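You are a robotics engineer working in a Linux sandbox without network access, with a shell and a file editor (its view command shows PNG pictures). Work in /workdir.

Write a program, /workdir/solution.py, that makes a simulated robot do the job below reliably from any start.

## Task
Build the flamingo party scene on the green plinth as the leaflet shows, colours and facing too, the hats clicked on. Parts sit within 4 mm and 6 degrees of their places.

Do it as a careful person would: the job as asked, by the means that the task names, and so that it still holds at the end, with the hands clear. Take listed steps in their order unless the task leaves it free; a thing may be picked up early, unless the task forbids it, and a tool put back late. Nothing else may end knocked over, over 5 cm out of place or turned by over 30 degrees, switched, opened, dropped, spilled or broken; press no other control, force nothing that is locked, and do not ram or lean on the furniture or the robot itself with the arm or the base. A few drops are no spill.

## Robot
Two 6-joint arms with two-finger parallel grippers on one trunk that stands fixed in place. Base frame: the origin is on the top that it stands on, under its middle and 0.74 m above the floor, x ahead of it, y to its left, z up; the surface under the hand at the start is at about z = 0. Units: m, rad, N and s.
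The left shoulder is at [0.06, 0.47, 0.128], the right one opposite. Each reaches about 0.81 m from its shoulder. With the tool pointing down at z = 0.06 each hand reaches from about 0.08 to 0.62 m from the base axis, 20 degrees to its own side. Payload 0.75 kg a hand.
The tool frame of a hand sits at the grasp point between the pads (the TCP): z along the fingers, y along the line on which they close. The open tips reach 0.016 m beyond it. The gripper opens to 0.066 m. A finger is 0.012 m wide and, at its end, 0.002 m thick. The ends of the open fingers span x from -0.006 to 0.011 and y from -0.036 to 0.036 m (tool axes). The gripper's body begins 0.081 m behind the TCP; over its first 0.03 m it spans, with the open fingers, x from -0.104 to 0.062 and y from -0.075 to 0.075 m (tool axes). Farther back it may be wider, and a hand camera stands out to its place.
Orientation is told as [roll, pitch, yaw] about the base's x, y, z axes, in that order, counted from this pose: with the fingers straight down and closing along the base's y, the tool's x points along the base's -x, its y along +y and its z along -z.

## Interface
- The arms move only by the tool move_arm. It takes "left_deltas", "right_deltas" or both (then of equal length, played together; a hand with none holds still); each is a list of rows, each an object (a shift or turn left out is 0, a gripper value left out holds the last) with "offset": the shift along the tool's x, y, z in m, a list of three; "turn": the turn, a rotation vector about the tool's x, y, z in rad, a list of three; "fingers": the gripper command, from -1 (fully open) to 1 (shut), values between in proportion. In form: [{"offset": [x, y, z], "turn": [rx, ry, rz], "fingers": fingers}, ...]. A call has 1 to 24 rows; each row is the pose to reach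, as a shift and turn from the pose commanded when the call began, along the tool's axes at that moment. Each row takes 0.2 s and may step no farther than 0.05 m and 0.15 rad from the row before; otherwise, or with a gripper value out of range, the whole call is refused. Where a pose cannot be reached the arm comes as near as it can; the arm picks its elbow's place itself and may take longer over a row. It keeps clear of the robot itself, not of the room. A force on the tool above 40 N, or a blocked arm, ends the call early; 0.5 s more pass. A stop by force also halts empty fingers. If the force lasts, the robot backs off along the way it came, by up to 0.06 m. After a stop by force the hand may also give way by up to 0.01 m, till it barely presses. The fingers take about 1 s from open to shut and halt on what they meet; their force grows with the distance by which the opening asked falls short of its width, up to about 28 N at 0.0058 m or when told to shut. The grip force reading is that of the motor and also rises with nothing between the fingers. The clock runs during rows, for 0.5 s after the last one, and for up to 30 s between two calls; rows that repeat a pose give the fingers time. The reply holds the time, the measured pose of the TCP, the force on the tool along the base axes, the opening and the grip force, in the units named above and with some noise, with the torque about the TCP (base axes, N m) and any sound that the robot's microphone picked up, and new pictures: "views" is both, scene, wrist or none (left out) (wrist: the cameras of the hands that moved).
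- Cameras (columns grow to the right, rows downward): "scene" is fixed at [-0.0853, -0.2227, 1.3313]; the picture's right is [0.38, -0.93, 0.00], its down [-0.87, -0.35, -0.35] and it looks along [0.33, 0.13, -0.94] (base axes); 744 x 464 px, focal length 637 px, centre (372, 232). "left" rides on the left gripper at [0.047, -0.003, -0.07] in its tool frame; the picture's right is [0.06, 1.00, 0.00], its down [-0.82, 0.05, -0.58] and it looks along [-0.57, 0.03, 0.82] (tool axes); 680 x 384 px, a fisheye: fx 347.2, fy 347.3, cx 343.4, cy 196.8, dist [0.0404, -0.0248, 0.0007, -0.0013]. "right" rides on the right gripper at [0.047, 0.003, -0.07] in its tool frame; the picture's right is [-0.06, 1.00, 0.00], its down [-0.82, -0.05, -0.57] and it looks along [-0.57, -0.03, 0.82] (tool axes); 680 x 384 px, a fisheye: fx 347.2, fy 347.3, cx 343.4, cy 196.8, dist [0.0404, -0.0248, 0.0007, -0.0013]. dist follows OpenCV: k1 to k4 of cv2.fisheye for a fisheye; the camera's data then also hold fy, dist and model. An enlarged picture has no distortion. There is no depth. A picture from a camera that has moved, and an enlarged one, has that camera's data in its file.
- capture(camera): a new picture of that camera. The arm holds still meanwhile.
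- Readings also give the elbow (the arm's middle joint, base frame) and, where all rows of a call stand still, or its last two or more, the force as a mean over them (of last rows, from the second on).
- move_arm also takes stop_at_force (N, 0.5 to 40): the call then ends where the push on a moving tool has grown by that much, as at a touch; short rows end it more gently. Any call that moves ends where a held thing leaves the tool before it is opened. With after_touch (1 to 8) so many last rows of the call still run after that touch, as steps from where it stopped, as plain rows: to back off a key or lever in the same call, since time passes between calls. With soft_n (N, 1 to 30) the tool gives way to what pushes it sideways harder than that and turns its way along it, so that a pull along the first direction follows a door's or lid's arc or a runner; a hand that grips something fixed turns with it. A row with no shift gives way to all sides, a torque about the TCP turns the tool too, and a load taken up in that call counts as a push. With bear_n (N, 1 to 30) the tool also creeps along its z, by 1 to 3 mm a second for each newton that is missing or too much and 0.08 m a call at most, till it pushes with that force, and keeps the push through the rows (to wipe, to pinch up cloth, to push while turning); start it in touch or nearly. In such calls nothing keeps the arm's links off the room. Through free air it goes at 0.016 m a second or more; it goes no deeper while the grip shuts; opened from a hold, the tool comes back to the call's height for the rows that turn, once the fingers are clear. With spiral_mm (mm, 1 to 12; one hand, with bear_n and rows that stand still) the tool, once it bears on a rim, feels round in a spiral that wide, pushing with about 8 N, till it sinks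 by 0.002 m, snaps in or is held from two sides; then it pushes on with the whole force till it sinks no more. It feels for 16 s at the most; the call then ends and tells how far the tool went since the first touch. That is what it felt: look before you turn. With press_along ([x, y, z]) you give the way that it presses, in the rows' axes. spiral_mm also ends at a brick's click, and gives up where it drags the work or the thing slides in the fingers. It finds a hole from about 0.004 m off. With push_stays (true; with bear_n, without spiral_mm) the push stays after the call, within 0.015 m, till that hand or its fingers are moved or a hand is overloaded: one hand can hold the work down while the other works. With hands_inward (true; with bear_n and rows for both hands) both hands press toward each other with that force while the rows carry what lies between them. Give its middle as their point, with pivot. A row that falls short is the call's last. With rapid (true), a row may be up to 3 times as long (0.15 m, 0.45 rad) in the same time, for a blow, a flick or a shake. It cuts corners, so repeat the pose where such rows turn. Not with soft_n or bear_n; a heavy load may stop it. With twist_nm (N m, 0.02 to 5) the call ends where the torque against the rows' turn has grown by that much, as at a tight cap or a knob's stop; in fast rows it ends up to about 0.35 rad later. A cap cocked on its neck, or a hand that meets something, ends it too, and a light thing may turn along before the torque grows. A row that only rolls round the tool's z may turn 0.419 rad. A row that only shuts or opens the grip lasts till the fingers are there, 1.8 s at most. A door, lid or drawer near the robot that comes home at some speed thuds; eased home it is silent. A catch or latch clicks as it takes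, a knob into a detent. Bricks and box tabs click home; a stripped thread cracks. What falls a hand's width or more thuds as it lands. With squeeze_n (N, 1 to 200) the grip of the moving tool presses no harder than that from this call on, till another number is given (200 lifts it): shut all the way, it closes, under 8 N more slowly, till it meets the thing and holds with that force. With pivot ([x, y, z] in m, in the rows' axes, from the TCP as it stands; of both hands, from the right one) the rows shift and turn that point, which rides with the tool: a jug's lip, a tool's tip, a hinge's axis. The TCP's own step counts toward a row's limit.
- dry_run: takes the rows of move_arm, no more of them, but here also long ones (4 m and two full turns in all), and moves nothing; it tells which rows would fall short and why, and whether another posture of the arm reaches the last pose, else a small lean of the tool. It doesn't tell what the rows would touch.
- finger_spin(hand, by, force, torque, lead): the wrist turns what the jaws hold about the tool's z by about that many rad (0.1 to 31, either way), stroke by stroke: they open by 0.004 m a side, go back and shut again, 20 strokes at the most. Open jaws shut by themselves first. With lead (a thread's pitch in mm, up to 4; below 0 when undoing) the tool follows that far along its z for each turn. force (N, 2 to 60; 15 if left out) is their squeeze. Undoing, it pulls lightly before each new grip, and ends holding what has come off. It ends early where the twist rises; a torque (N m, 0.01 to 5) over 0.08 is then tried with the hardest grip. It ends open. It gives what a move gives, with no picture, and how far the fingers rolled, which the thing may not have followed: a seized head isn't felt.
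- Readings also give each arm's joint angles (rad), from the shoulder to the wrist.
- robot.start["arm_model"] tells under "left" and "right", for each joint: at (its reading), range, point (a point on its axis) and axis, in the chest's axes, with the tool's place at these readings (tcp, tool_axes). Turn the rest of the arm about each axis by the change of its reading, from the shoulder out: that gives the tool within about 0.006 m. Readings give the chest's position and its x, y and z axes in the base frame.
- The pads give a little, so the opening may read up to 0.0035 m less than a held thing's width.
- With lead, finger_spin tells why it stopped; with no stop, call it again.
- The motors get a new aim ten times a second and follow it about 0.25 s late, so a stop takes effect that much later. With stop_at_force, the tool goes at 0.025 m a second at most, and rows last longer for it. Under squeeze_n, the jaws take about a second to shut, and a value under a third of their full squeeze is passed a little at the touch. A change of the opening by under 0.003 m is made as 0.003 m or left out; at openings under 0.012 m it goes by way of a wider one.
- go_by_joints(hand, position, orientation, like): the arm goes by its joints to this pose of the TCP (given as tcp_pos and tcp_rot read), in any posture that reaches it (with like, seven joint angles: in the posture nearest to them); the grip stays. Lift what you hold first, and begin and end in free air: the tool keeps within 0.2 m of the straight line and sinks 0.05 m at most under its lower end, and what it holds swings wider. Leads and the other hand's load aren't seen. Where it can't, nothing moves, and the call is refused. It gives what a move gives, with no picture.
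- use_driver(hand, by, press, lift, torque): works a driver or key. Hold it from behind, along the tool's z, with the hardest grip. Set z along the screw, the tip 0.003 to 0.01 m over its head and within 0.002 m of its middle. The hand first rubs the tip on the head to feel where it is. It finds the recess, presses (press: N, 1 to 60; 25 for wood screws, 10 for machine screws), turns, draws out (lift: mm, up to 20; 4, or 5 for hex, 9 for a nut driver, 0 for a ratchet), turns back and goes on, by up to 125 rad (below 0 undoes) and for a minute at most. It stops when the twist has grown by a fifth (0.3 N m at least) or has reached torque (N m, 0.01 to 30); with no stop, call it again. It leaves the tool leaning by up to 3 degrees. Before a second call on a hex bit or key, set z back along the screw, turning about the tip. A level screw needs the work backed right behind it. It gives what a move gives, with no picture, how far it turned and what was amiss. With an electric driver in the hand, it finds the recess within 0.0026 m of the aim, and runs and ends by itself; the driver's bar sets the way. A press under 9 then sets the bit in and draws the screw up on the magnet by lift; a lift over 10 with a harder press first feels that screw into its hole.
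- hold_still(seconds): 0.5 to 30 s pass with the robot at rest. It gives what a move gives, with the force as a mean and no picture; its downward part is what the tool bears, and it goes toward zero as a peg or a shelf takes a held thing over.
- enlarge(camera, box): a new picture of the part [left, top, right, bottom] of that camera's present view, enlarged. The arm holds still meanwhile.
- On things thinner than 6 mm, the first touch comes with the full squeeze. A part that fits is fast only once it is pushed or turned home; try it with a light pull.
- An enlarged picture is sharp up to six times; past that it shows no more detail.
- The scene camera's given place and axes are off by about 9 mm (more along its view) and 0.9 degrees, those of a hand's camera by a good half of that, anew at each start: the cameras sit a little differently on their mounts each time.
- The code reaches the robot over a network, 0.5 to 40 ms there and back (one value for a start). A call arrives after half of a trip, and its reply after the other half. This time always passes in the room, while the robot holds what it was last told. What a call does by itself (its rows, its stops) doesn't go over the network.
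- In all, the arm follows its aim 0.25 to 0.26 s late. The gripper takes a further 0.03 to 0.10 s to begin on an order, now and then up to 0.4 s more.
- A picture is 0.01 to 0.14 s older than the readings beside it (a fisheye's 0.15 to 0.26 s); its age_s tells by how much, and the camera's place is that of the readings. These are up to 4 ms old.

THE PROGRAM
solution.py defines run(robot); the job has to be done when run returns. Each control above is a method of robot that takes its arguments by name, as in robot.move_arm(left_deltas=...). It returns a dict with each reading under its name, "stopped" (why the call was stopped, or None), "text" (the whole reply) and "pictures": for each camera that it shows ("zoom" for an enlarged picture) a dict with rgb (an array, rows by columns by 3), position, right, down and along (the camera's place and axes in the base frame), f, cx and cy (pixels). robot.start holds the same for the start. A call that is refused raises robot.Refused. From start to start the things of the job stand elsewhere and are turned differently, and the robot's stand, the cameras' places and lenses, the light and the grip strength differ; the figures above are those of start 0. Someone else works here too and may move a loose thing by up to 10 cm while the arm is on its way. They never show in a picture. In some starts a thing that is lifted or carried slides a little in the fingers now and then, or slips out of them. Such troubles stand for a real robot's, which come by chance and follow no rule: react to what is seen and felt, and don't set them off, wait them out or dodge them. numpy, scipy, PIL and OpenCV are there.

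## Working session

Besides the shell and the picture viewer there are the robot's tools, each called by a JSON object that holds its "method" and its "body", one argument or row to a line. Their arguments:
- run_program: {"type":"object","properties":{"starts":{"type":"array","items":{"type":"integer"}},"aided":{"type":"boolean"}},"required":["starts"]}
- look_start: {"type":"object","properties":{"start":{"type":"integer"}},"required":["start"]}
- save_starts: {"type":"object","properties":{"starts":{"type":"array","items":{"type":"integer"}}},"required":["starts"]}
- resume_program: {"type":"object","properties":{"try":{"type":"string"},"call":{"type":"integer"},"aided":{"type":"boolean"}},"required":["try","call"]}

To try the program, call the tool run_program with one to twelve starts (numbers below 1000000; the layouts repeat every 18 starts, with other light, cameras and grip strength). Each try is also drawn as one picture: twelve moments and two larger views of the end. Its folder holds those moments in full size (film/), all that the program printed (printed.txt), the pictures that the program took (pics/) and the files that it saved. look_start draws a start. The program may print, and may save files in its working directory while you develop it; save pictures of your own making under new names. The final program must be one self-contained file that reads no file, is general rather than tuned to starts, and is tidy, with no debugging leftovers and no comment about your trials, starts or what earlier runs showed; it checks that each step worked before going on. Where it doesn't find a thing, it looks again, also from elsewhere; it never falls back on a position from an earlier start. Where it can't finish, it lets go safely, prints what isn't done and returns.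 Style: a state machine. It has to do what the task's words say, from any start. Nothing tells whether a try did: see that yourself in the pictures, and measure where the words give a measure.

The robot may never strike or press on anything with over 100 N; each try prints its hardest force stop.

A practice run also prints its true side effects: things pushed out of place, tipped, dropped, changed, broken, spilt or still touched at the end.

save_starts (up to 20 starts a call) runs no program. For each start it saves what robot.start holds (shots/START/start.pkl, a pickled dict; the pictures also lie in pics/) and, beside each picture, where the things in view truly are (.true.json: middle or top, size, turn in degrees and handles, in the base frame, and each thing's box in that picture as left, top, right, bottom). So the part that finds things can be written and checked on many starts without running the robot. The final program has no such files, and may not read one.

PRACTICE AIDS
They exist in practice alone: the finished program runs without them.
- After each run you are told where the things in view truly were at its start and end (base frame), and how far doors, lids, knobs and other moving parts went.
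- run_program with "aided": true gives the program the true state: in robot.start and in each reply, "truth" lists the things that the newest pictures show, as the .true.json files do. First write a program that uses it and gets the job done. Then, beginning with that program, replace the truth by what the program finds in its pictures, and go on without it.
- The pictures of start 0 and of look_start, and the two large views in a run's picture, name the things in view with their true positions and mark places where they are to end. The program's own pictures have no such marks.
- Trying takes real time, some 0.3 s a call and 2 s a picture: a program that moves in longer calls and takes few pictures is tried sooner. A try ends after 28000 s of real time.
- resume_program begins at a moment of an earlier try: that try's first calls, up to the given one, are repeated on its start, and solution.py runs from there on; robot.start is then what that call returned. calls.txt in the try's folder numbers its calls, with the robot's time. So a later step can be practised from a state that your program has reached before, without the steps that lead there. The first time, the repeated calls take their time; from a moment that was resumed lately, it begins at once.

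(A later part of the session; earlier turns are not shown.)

View /workdir/viz/fin_0.png

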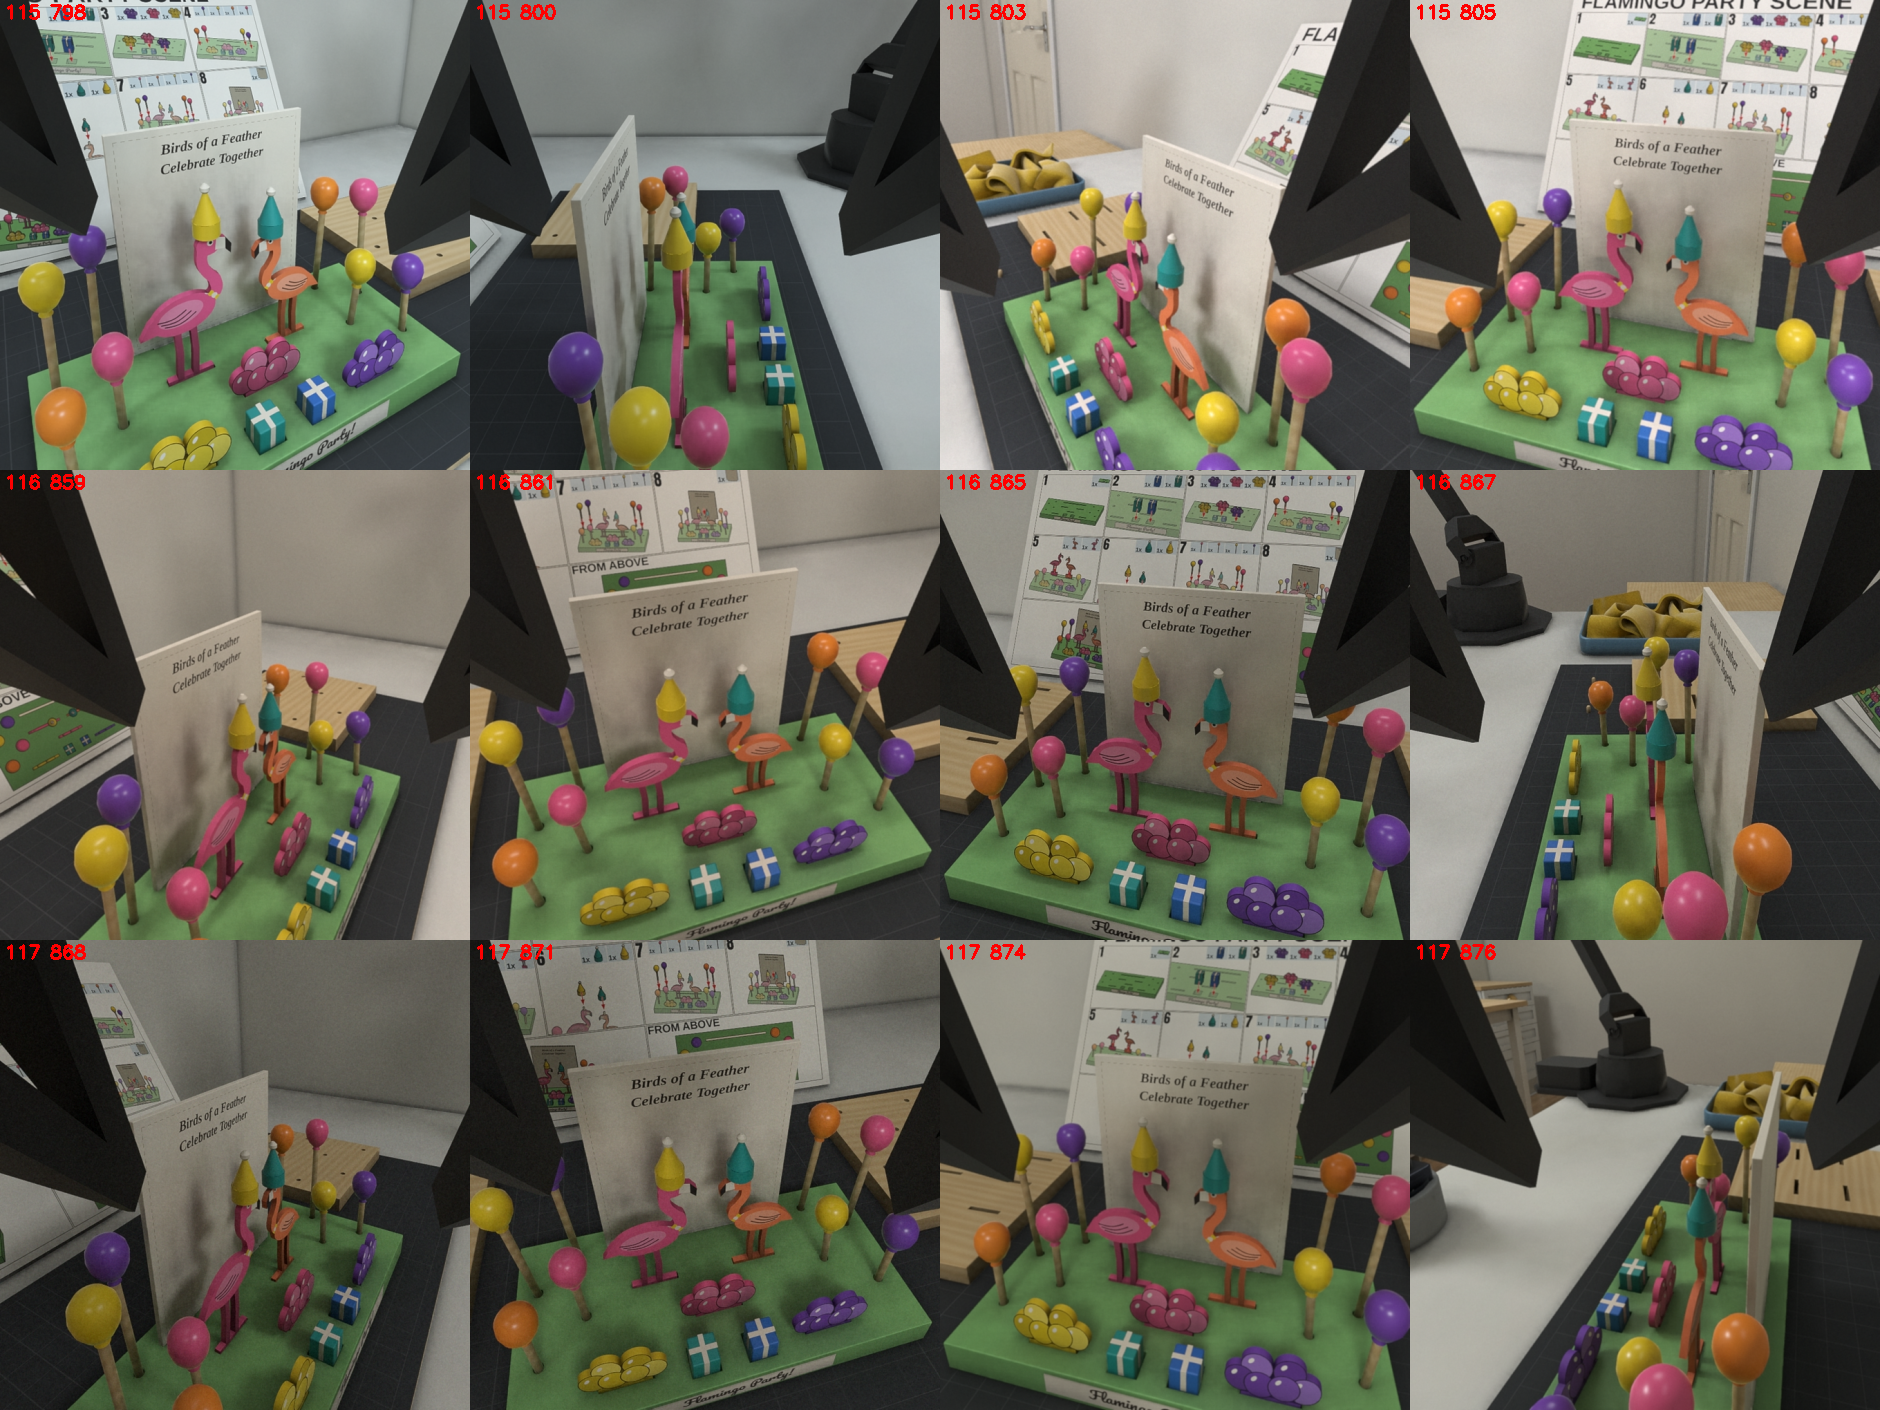

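View /workdir/viz/fin_1.png

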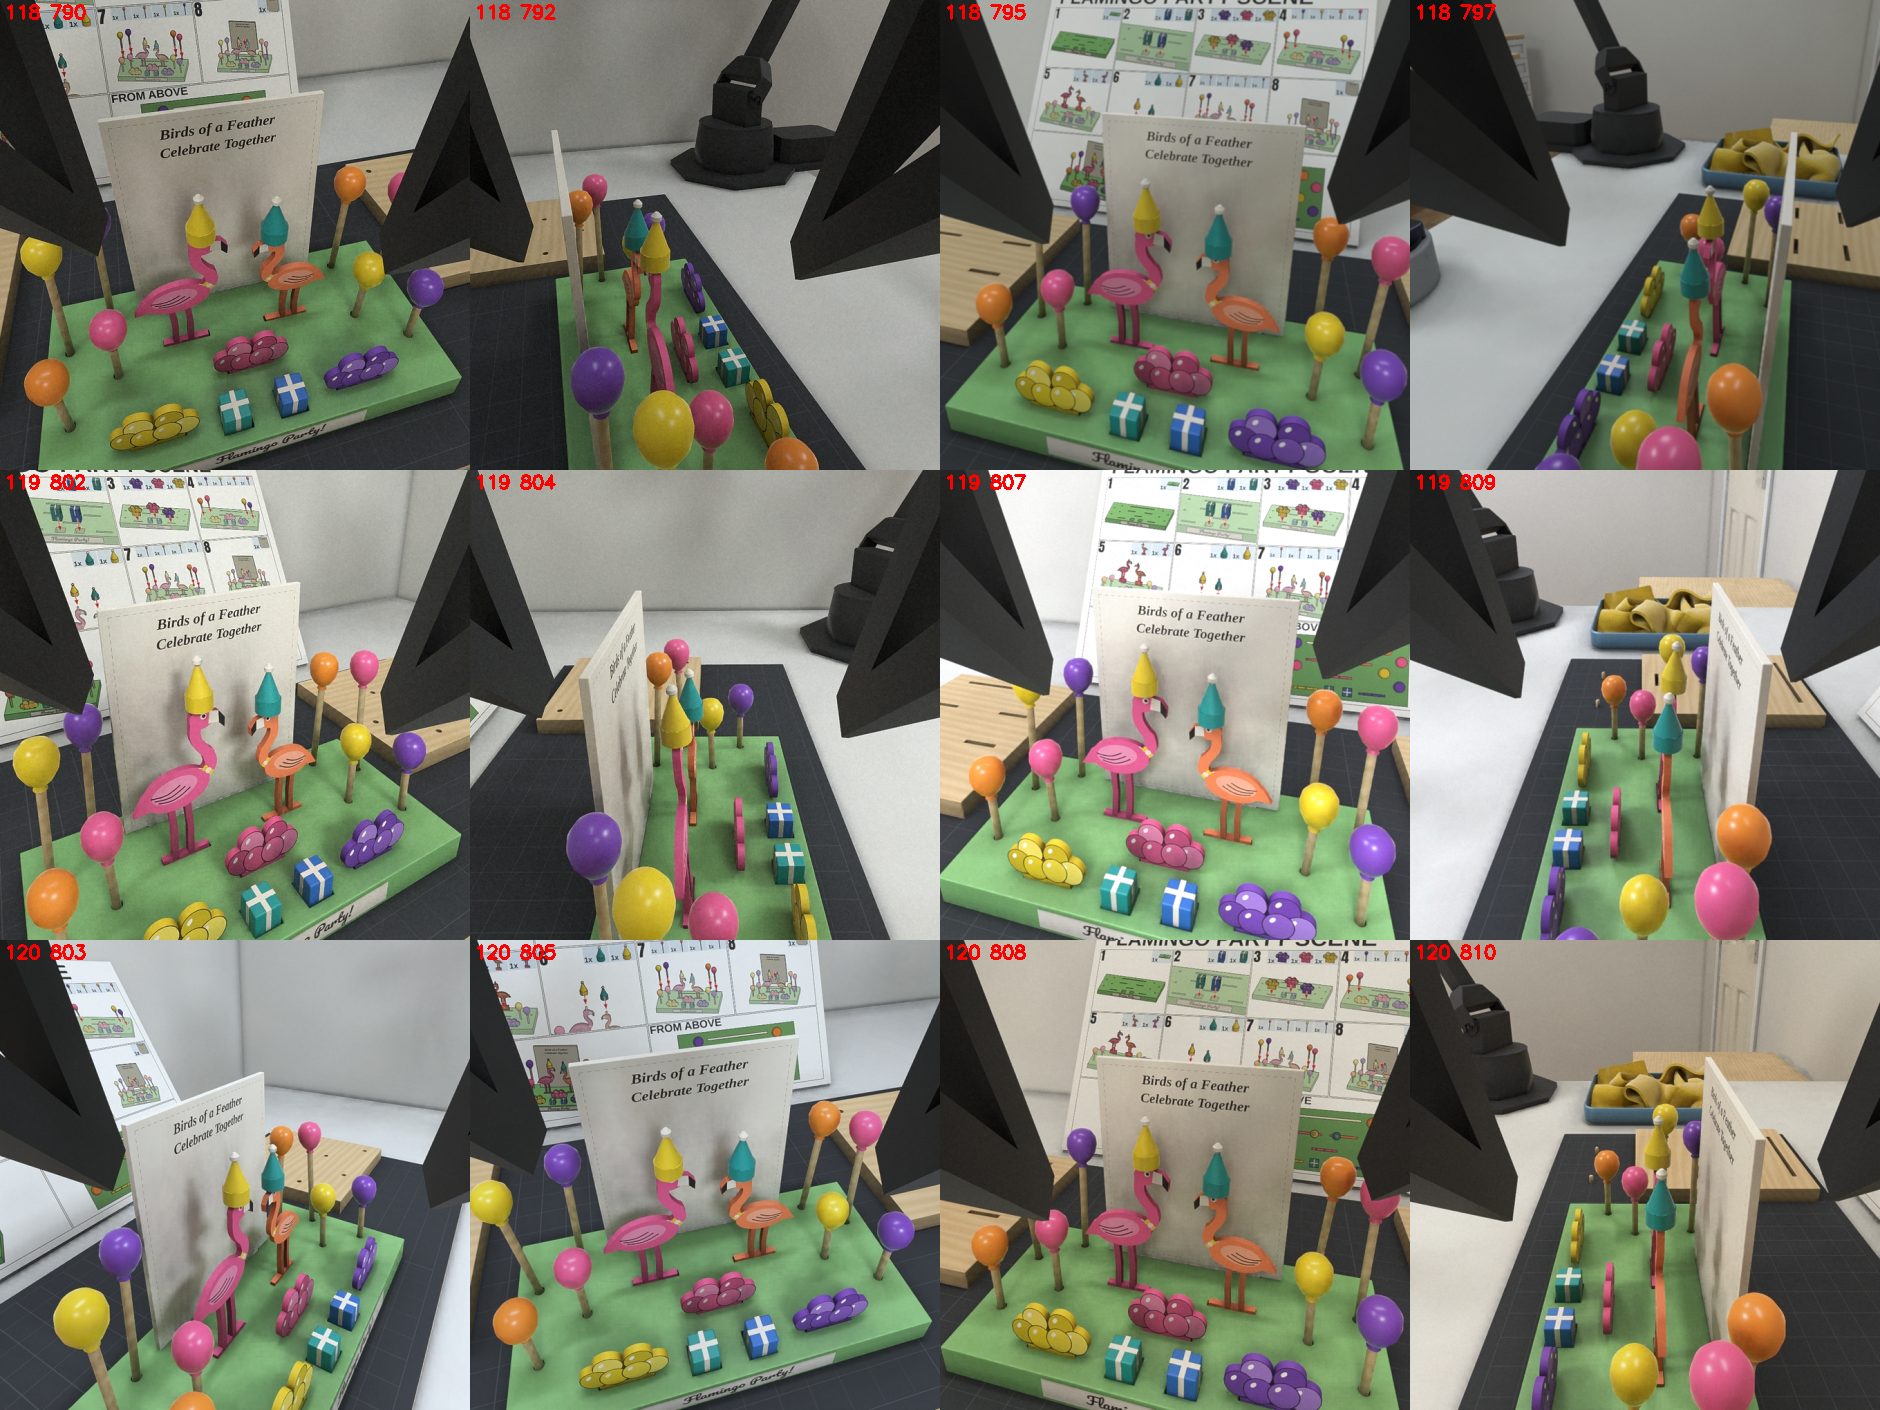

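View /workdir/viz/fin_2.png

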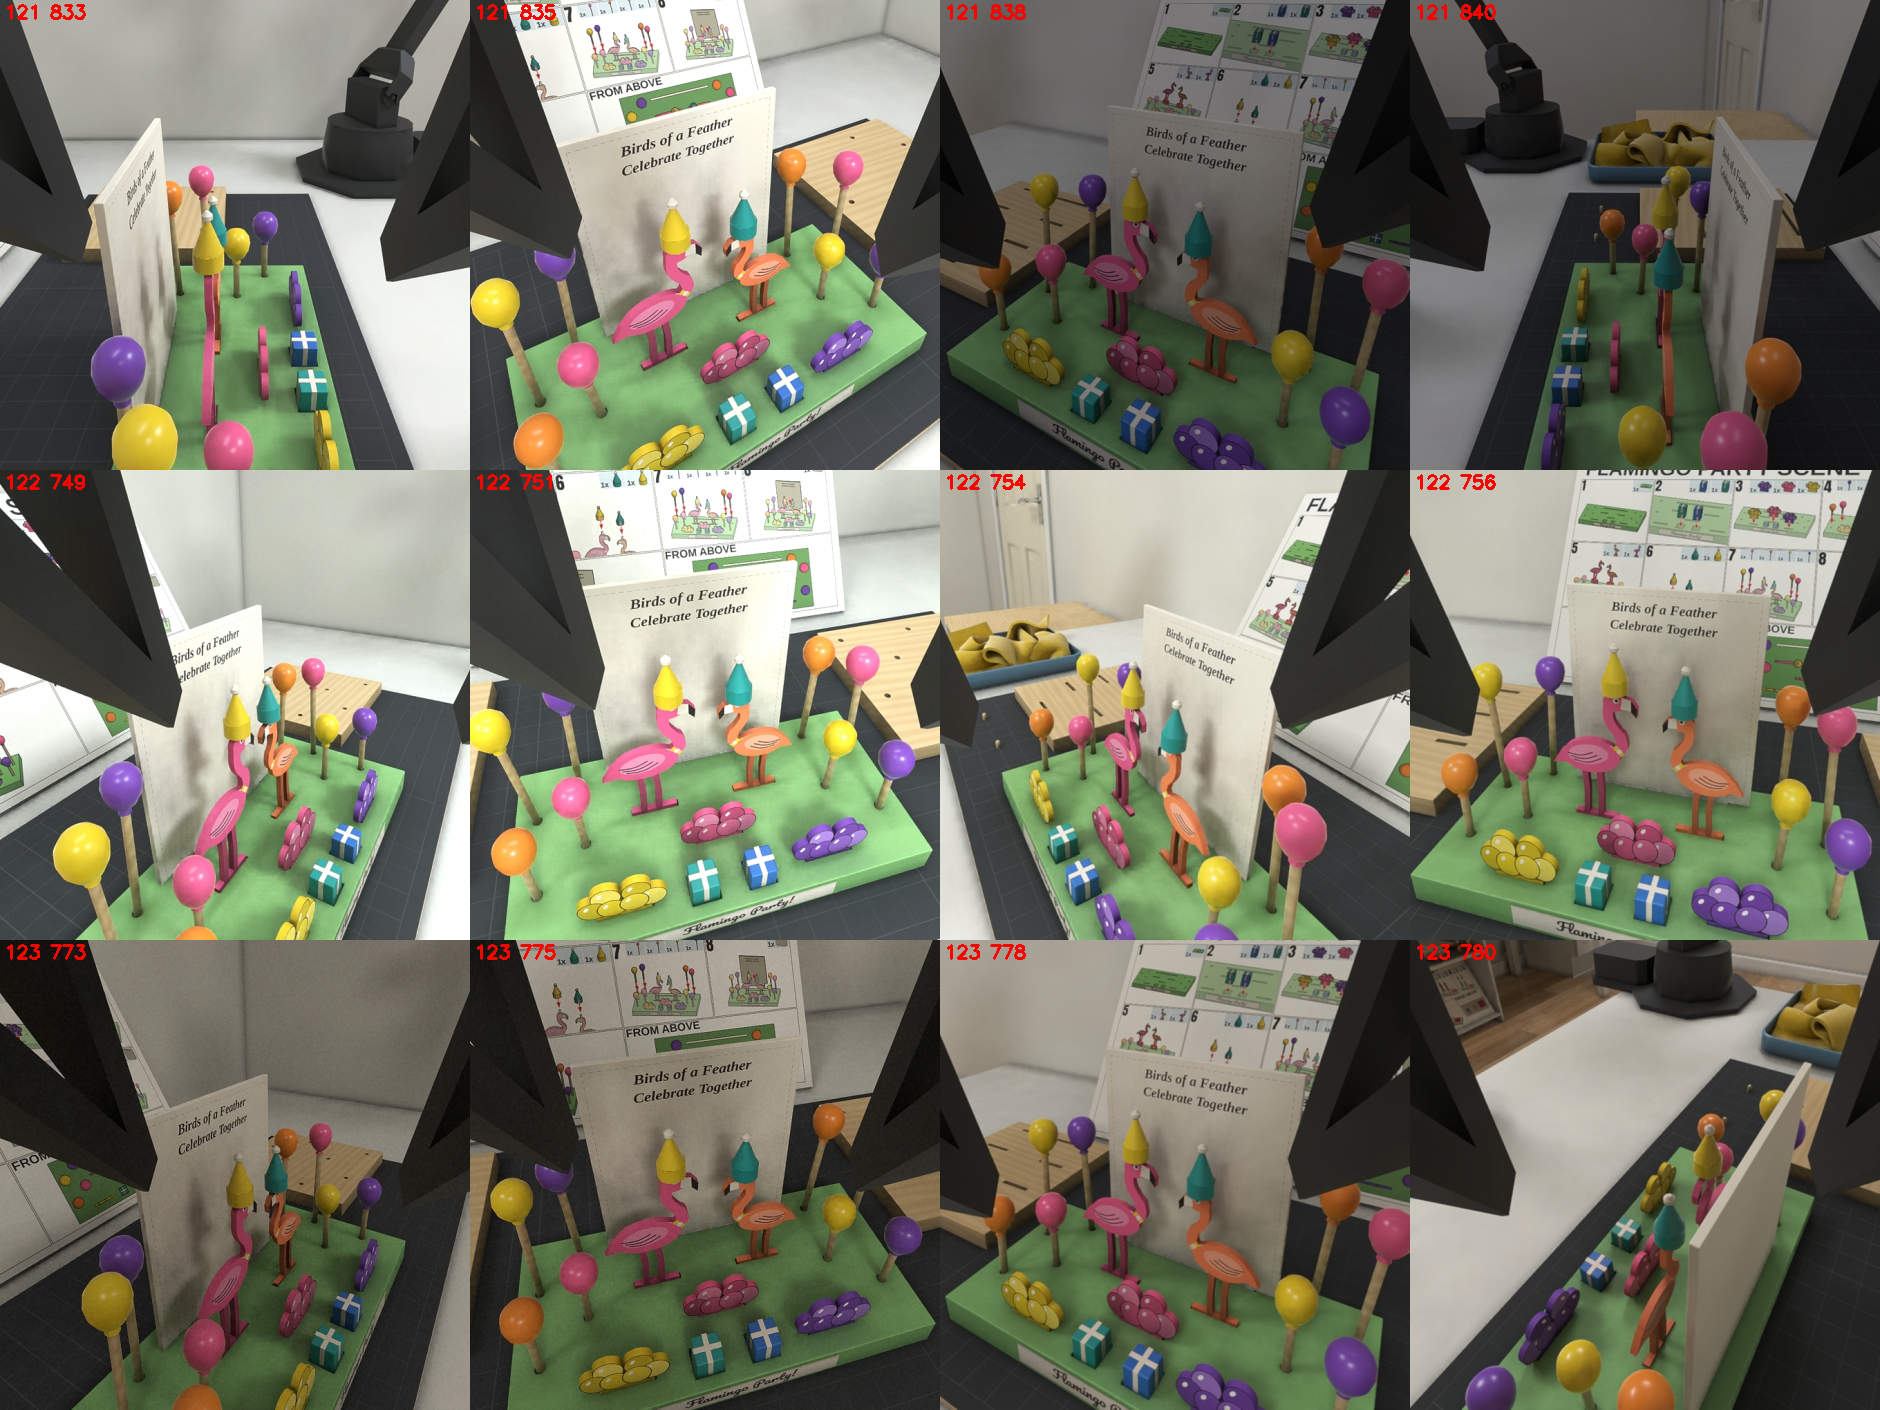

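View /workdir/viz/fin_3.png

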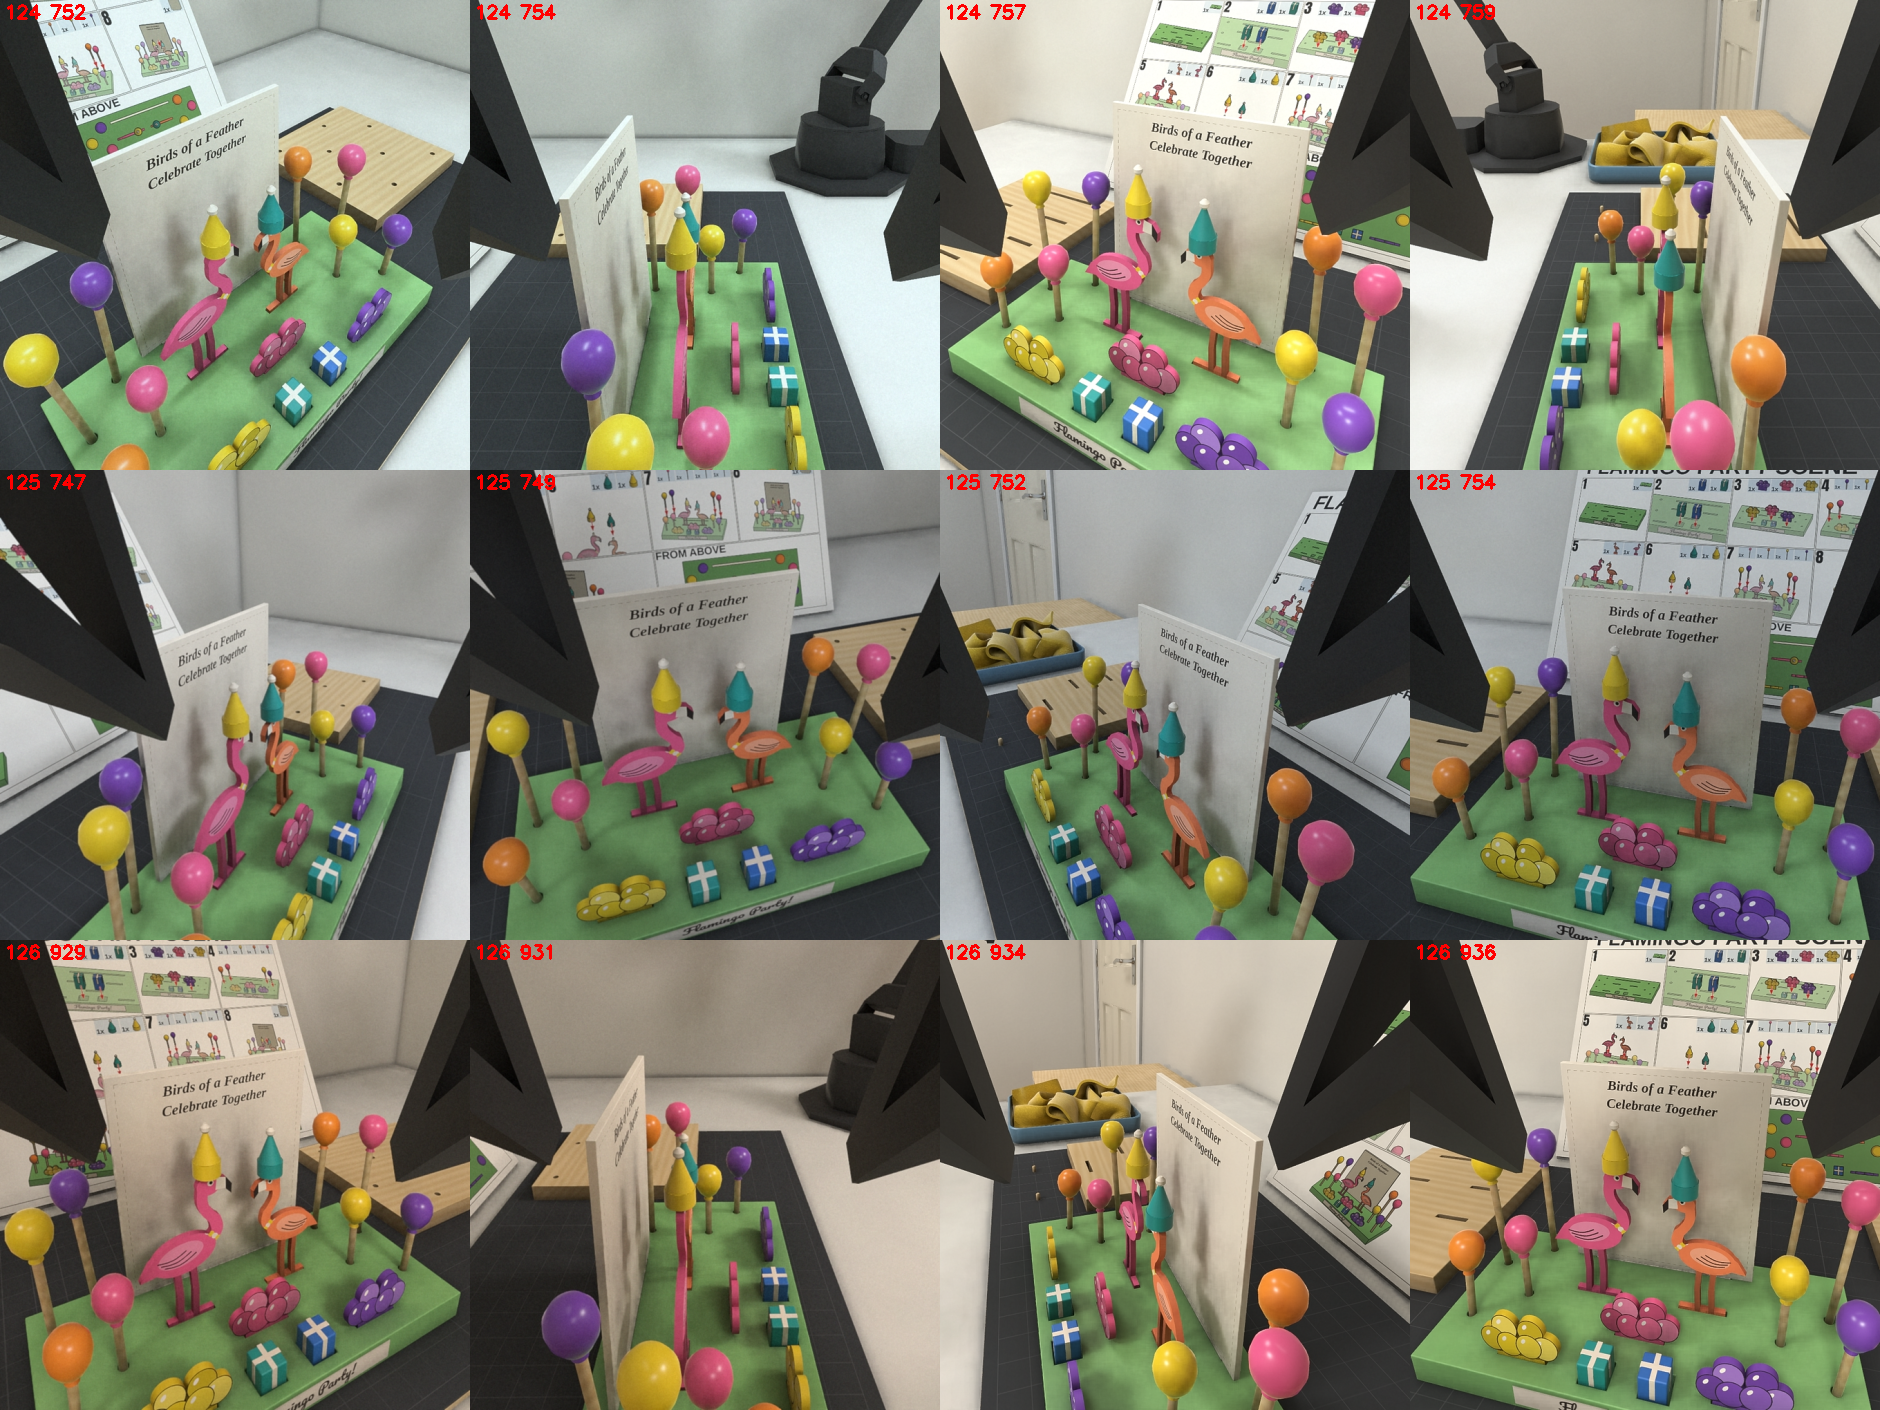

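```bash
cd /workdir; cat src/h_scene.py
```

```text
# ---------------------------------------------------------------- the scene

MAT_TOP, RACK_TOP, CLUTTER_TOP = 6 * MM, 22 * MM, 75 * MM


def votes(views, points, *paints):
    """How many views cover each point, and how many of them show each of the paints there."""
    counts = np.zeros((1 + len(paints),) + points.shape[:-1], "u1")
    for view in views:
        shown = view.covers(points) & (norm(points - view.eye, axis=-1) < 0.5)
        bits = view.lookup(points, view.paints)
        counts += np.array([shown] + [shown & (bits & paint > 0) for paint in paints])
    return counts


def blocks(mask, cell, corner, top, least_area, trim=1):
    """Boxes that stand on the table under the mask's large patches."""
    mask = cv2.morphologyEx(mask.astype("u1"), cv2.MORPH_CLOSE, np.ones((3, 3)))
    mask = cv2.morphologyEx(mask, cv2.MORPH_OPEN, np.ones((11, 11)))
    found = [np.zeros((0, 16))]
    for contour in cv2.findContours(mask, cv2.RETR_EXTERNAL, cv2.CHAIN_APPROX_NONE)[0]:
        if cv2.contourArea(contour) * cell ** 2 > least_area:
            points = contour[:, 0, ::-1] * cell + corner
            angle = cv2.minAreaRect(points.astype("f4"))[2] * DEG
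            low, high = np.percentile(points @ turn(2, angle)[:2, :2], (trim, 100 - trim), axis=0)
            T = turn(2, angle) @ pose(np.r_[(low + high) / 2, top / 2])
            found.append(box(T, np.r_[high - low + cell, top] / 2))
    return np.vstack(found)


def match_top(views, near, half, paints, openings=()):
    """The level pose near the given one in which the edges of an oblong top with those openings fit
    the paints in the views. It is the given pose itself unless another is clearly better."""
    steps = np.linspace(-1, 1, 281) * (max(half) + 0.13)
    grid = np.dstack(np.meshgrid(steps, steps, 0))
    seen, painted = votes(views, apply(near, grid), paints).astype("f4")
    trials = []
    for angle in np.arange(-32, 33) * 1.25 * DEG:
        x, y, _ = np.moveaxis(apply(turn(2, -angle), grid), -1, 0)
        top = (np.abs(x) < half[0]) & (np.abs(y) < half[1])
        for u, v, length, width in openings:
            top &= (np.abs(x - u) > length) | (np.abs(y - v) > width)
        pattern = cv2.GaussianBlur(top.astype("f4"), None, 1) - 0.9 * cv2.GaussianBlur(top.astype("f4"), None, 3)
        match = cv2.filter2D(2 * painted - seen, -1, pattern, borderType=cv2.BORDER_CONSTANT).ravel()
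        shifts = grid.reshape(-1, 3)
        stays = norm(shifts, axis=1) + abs(angle) * max(half) < 8 * MM
        trials.append((match.max(), near @ pose(shifts[match.argmax()]) @ turn(2, angle)))
        trials.append((1.04 * match[stays].max(initial=0), near))
    return max(trials, key=lambda trial: trial[0])[1]


def find_leaflet(views, plinth):
    """The leaning plane behind the plinth in which the views agree on the leaflet's green drawings."""
    across, up = combinations(np.arange(-0.3, 0.3, 0.008), np.arange(0.03, 0.36, 0.008))
    sheet = np.c_[0 * up, across, up]
    views = [view for view in views if view.T[:3, 2] @ plinth[:3, 0] > 0.1]

    def plane(foot, lean):
        return plinth @ pose((foot, 0, -PLINTH_TOP)) @ turn(1, lean)

    def agreement(place):
        seen, green = votes(views, apply(plane(*place), sheet), bit("green")).astype(float)
        return np.sum(green * (green - 1)) / (np.sum(green * (seen - 1)) + 100)

    best = max(itertools.product(np.arange(0.14, 0.32, 0.02), np.arange(0.1, 0.6, 0.15)), key=agreement)
    for step in (0.01, 0.005):
        best = max((np.add(best, (i * step, j * step * 8)) for i in (-1, 0, 1) for j in (-1, 0, 1)), key=agreement)
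    seen, green = votes(views, apply(plane(*best), sheet), bit("green"))
    drawn = across[(green > 1) & (green > 0.5 * seen)]
    left, right = (drawn.max() + 0.05, drawn.min() - 0.05) if len(drawn) > 50 else (0.3, -0.3)
    return box(plane(*best) @ pose((0.05, (left + right) / 2, 0.2)), (0.052, (left - right) / 2, 0.22))


class Scene:
    """What is known about the table: the plinth, the furniture and the parts."""

    def __init__(self, plinth, views):
        self.plinth, self.parts = plinth, kit()
        cell, corner = 2.5 * MM, np.array([0.08, -0.5])
        x, y = np.meshgrid(np.arange(0.08, 0.6, cell), np.arange(-0.5, 0.5, cell), indexing="ij")
        self.leaflet = find_leaflet(views, plinth)
        table = np.dstack([x, y, 0 * x])
        in_front = (table - self.leaflet[0, :3]) @ self.leaflet[0, 3:12:3] < -0.055
        seen, dark, white = votes(views, table + MAT_TOP * Z, bit("dark"), bit("white"))
        self.mat = blocks((seen > 0) & (white < 0.5 * seen) & (dark > white) & in_front, cell, corner, MAT_TOP, 0.04)
        seen, wood, ground = votes(views, table + RACK_TOP * Z, bit("wood"), bit("dark") | bit("green"))
        self.racks = blocks((wood > 0.3 * seen) & (ground < 0.15 * seen) & (wood > 1), cell, corner, RACK_TOP, 0.008, 9)
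        seen, cloth = votes(views, table + 0.04 * Z, bit("yellow") | bit("blue") | bit("teal"))
        clutter = blocks(cloth > 0.4 * seen, cell, corner, CLUTTER_TOP, 0.004)
        clutter[:, 12:14] += 0.006
        room = [box(pose((1.72, 0, 0)), (1, 2, 2)), capsule(0 * Z, 1.3 * Z, 0.055)]
        room += [box(pose((0, y, 0)), (2, 1, 2)) for y in (-1.63, 1.63)]
        room += [box(pose(foot * [1, 1, 0]), (0.1, 0.1, 0.03)) for foot in SHOULDERS.values()]
        self.surroundings, self.studs = np.vstack([self.leaflet, clutter, *room]), np.zeros((0, 16))

    @property
    def floors(self):
        slab = box(self.plinth @ pose(-PLINTH_TOP / 2 * Z), (*PLINTH_HALF, PLINTH_TOP / 2))
        return np.vstack([box(pose(-0.1 * Z), (2, 2, 0.1)), self.mat, self.racks, slab])

    @property
    def furniture(self):
        return np.r_[self.floors, self.surroundings, self.studs]

    def find_studs(self, views):
        """The small wooden studs that stand on the mat."""
        for mat in self.mat:
            x, y = np.meshgrid(*(np.arange(0.02 - half, half - 0.02, 1.5 * MM) for half in mat[12:14]), indexing="ij")
            points = apply(box_pose(mat), np.dstack([x, y, 0 * x + 7 * MM]))
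            seen, wood = votes(views, points, bit("wood"))
            clear = gaps(np.r_[self.floors[2:], self.things()], points) > 8 * MM
            labels, count = ndimage.label((wood > 0.4 * seen) & (wood > 1) & clear)
            for stud in (points[labels == k + 1] for k in range(count)):
                if 6 < len(stud) < 30 and np.ptp(stud, axis=0).max() < 9 * MM:
                    ends = stud.mean(0) + np.outer((-4, 3), MM * Z)
                    self.studs = np.r_[self.studs, capsule(*ends, 2 * MM)]

    def things(self, *without):
        """The parts that are known to be somewhere, as obstacles."""
        return np.vstack([np.zeros((0, 16))] + [moved(part.T, part.shape.boxes) for part in self.parts
                                                if part.T is not None and part not in without])

    def obstacles(self, *without):
        return np.r_[self.furniture, self.things(*without)]

    def mouth(self, part):
        return (part.bearer.T if part.bearer else self.plinth) @ part.seat

    def goal(self, part):
        return self.mouth(part) @ pose(-part.shape.depth * Z)

    def in_seat(self, part, T):
        """Whether a part at the pose T is down in its seat, the right way round. A bearer may have swayed."""
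        off = inv(self.goal(part)) @ T
        return bool(norm(off[:2, 3]) < (10 if part.bearer else 4) * MM and abs(off[2, 3]) < 3 * MM
                    and off[2, 2] > np.cos(9 * DEG) and (part.shape.turns != 1 or off[0, 0] > 0.9))

    def sits_right(self, part, T):
        """The same, and that a hat has clicked on and a top-heavy part doesn't lean too far."""
        middle = apply(inv(self.goal(part)) @ T, part.shape.height / 2 * Z)[0]
        leans = part.shape.top_heavy and norm(middle[:2]) > 3.75 * MM
        return self.in_seat(part, T) and not leans and (part.clicked or part.bearer is None)

    def grounded(self, part):
        """The part's pose, lifted out of the floor where it was seen a little too low."""
        sunk = -gaps(self.floors, apply(part.T, part.shape.corners)).min()
        return shifted(part.T, sunk * Z) if 0 < sunk < 4 * MM else part.T

    def could_rest(self, shape, poses, leeway):
        """Whether a part at each pose would touch something below without lying in it."""
        balls = apply(poses, shape.balls[:, :3])
        clear = gaps(self.floors, balls, shape.balls[:, 3], 0.05)
        plugged = (poses[..., 2, 2] > 0.97) & (np.abs(poses[..., 2, 3] - 14 * MM) < 8 * MM + leeway)
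        return plugged | ((clear.min(-1) > -leeway) & (clear.min(-1) < leeway + 0.012))

    def try_pose(self, part, T, views):
        """The pose near T in which the part looks most like the views, and how much it does."""
        heart = apply(T, part.shape.heart)[0]
        others = self.obstacles(part, *(p for p in self.parts if p.T is not None and norm(p.heart - heart) < 0.012))
        views = [view for view in views if view.sees(heart + 0.008 * unit(view.eye - heart), others)]
        views = sorted(views, key=lambda view: view.pixel_size(heart))[:7]
        if len(views) < 2:
            return 0.0, T
        T = fit_outline(part, T, views, others, (7, 4, 3), (5 * MM, 0.07)).T
        fit = fit_outline(part, T, views, others, (2.5, 1.5))
        return likeness(part, fit.T, views, others) * fit.support, fit.T

    def try_poses(self, part, poses, views, leeway=4 * MM):
        """The best that comes of the likeliest few of the poses."""
        best = (0.0, None)
        scores = likeness(part, poses, views, self.floors) + 0.3 * (poses[:, 2, 2] > 0.99)
        for _ in range(4):
            if scores.max(initial=0) < max(0.55, best[0]):
                break
            first = poses[scores.argmax()]
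            score, T = self.try_pose(part, first, views)
            if score > best[0] and self.could_rest(part.shape, T, leeway):
                best = score, T
            alike = [0, 2] if part.shape.turns == 1 else [2]
            scores[(np.sum(poses[:, :3, alike] * first[:3, alike], 1) > np.cos(20 * DEG)).all(1)
                   & (norm(poses[:, :3, 3] - first[:3, 3], axis=1) < 0.012 + part.shape.height * (len(alike) == 1))] = 0
        return best

    def try_at(self, part, spot, views):
        poses = resting_poses(part.shape, spot)
        views = sorted((view for view in views if view.covers(spot)), key=lambda view: view.pixel_size(spot))[:9]
        best = self.try_poses(part, poses[self.could_rest(part.shape, poses, 7 * MM)], views)
        if part.handled and part.shape.turns == 1 and best[0] < 0.75:
            return self.try_tumbled(part, spot, views, best)
        return best

    def try_tumbled(self, part, spot, views, best):
        """A fallen flat part may lie any way, and a roundish one is easily fitted at a wrong turn."""
        trials = [best, self.try_poses(part, tumbled_poses(part, spot, views, self.floors), views, 15 * MM)]
        score, T = max(trials, key=lambda trial: trial[0])
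        if 0.3 < score < 0.75:
            middle = pose(part.shape.height / 2 * Z)
            turned = T @ middle @ turn(0, np.arange(20, 360, 20) * DEG) @ inv(middle)
            trials += [self.try_pose(part, T, views) for T in turned]
        return max(trials, key=lambda trial: trial[0])

    def try_in_racks(self, part, views):
        """The backdrop has no telling colour: it is looked for standing anywhere in a rack."""
        poses = [np.zeros((0, 4, 4))]
        for rack, k in itertools.product(self.racks, (0, 1)):
            x, y = combinations(np.arange(-rack[12 + k], rack[12 + k], 0.005), np.arange(-0.02, 0.021, 0.005))
            foot = pose((*rack[:2], RACK_TOP - part.shape.depth), rack[3:12].reshape(3, 3))
            poses.append(foot @ turn(2, k * np.pi / 2) @ pose(np.c_[x, y, 0 * x]))
        return self.try_poses(part, np.concatenate(poses), views)

    def find(self, parts, views):
        """Looks for the parts in the views. Those that aren't found are left without a pose."""
        before = {part: part.T for part in parts if part.T is not None}
        for part in parts:
            part.lose()
        for colour in sorted({part.colour for part in parts}, key=list(PAINTS).index):
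            wanted = [part for part in parts if part.colour == colour]
            unlike = [part for part in self.parts if part.colour != colour]
            trials = [(*self.try_pose(part, before[part], views), part) for part in wanted if part in before]
            trials += [(*self.try_pose(part, self.goal(part), views), part) for part in wanted
                       if part.handled and (part.bearer is None or part.bearer.seated)]
            if colour == "pale":
                trials += [(*self.try_in_racks(part, views), part) for part in wanted]
            else:
                spots = [spot for spot in find_spots(colour, views, self.furniture)
                         if gaps(self.things(*unlike), spot) > 3 * MM]
                trials += [(*self.try_at(part, spot, views), part) for part in wanted for spot in spots]
            for score, T, part in sorted(trials, key=lambda trial: -trial[0]):
                if score > 0 and part.T is None and gaps(self.things(*unlike), apply(T, part.shape.heart)) > 2 * MM:
                    if score > (0.22 if part in before and norm((T - before[part])[:3, 3]) < 6 * MM else 0.35):
                        part.T = self.tidied(part.shape, T, views)
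                        log("found", str(part), float(score), 1000 * part.heart, part.T[:3, 2])
                    elif part.lost_at is None:
                        part.lost_at = apply(T, part.shape.heart)[0]

    def tidied(self, shape, T, views):
        """Of the poses with the same outline: a lying round part's level one, or the one that faces right."""
        if shape.turns == 0:
            return pose(T[:3, 3], frame(T[:3, 2], -Z if T[2, 2] < 0.95 else X))
        backwards = (shape.kind == "bunch" and T[:3, 0] @ self.plinth[:3, 0] < 0
                     or shape.kind == "backdrop" and not shows_text(T, views))
        return T @ turn(2, np.pi * backwards)

    def move_plinth(self, plinth):
        for part in self.parts:
            if part.seated:
                part.T = plinth @ inv(self.plinth) @ part.T
        self.plinth = plinth

    def find_plinth(self, views):
        """Looks for a plinth that may have been moved. It is found if its rims show in two of the views."""
        before, openings = self.plinth, np.r_[SLOTS, np.c_[HOLES, np.full(HOLES.shape, HOLE_RADIUS)]]
        self.move_plinth(match_top(views, before, PLINTH_HALF, bit("green"), openings))
        found = self.register(views, 0.55) > 1
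        if not found:
            self.move_plinth(before)
        return found

    def follow_stands(self, views):
        """Finds the racks and the mat anew. What stood on one of them has gone along with it."""
        loose, carried = [part for part in self.parts if part.T is not None and not part.seated], []
        for stands, paints in ((self.racks, ["wood"]), (self.mat, ["dark", "wood", "green"])):
            for stand in stands:
                top = shifted(box_pose(stand), stand[14] * Z)
                load = [part for part in loose if gaps(stand[None], part.heart * [1, 1, 0]) < 12 * MM]
                loose = [part for part in loose if part not in load]
                found = match_top(views, top, stand[12:14], sum(map(bit, paints)))
                log("stand", paints[0], 1000 * top[:2, 3], 1000 * to_twist(inv(top) @ found), [str(part) for part in load])
                if found is not top:
                    move = found @ inv(top)
                    stand[:] = moved(move, stand[None])
                    self.studs = moved(move, self.studs) if stands is self.mat else self.studs
                    for part in load:
                        part.T = move @ part.T
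                    carried += load
        for part in carried:
            score, T = self.try_pose(part, part.T, views)
            log("carried", str(part), float(score), 1000 * (apply(T, part.shape.heart)[0] - part.heart))
            if score > 0.35:
                part.T = T

    def register(self, views, share=0.3):
        """Follows the plinth's small shifts by its rims, and sets the views' poses by them.
        Tells in how many of the views that share of the rims was found, with some that run either way:
        the long ones alone would also fit a plinth that has slid along them."""
        things, cameras = self.things() + 1.5 * MM * np.eye(16)[15], {}
        for view in views:
            rims = apply(self.plinth, RIMS)
            usable = view.sees(rims + 0.5 * MM * Z, things)
            if usable.sum() > 20:
                size = view.pixel_size(rims[usable]).mean()
                reaches = [int(np.clip(reach * MM / size, 2, 50)) for reach in (7, 3.5, 2, 1, 0.5)]
                T, _, found = fit_camera(view, inv(self.plinth) @ view.T, reaches, usable,
                                         np.repeat([3 * MM, 0.006], 3))
                either_way = np.sum(ONTO_TOP[found, :2] ** 2, 0) > 0.28 * np.sum(ONTO_TOP[usable, :2] ** 2, 0)
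                if len(found) > max(16, share * usable.sum()) and either_way.all():
                    cameras[view] = T
        if cameras:
            drift = np.mean([to_twist(inv(self.plinth) @ view.T @ inv(T)) for view, T in cameras.items()], 0)
            self.move_plinth(self.plinth @ from_twist(drift * [1, 1, 0, 0, 0, 1]))
        for view, T in cameras.items():
            view.T, view.play = self.plinth @ T, 0.15 * MM
        return len(cameras)

    def register_on(self, bearer, views):
        """The same on a seated part: finds just how it stands, and sets the views' poses by it."""
        fit = fit_outline(bearer, bearer.T, views, self.obstacles(bearer), (6, 4, 3, 1.5, 0.7))
        log("bearer", float(fit.support), 1000 * to_twist(inv(bearer.T) @ fit.T), 1000 * fit.shifts.ravel())
        if fit.support > 0.4:
            bearer.T = fit.T
            for view, shift in zip(views, fit.shifts):
                view.T, view.play = shifted(view.T, -shift), 0.15 * MM
        return len(views) * (fit.support > 0.4)
```

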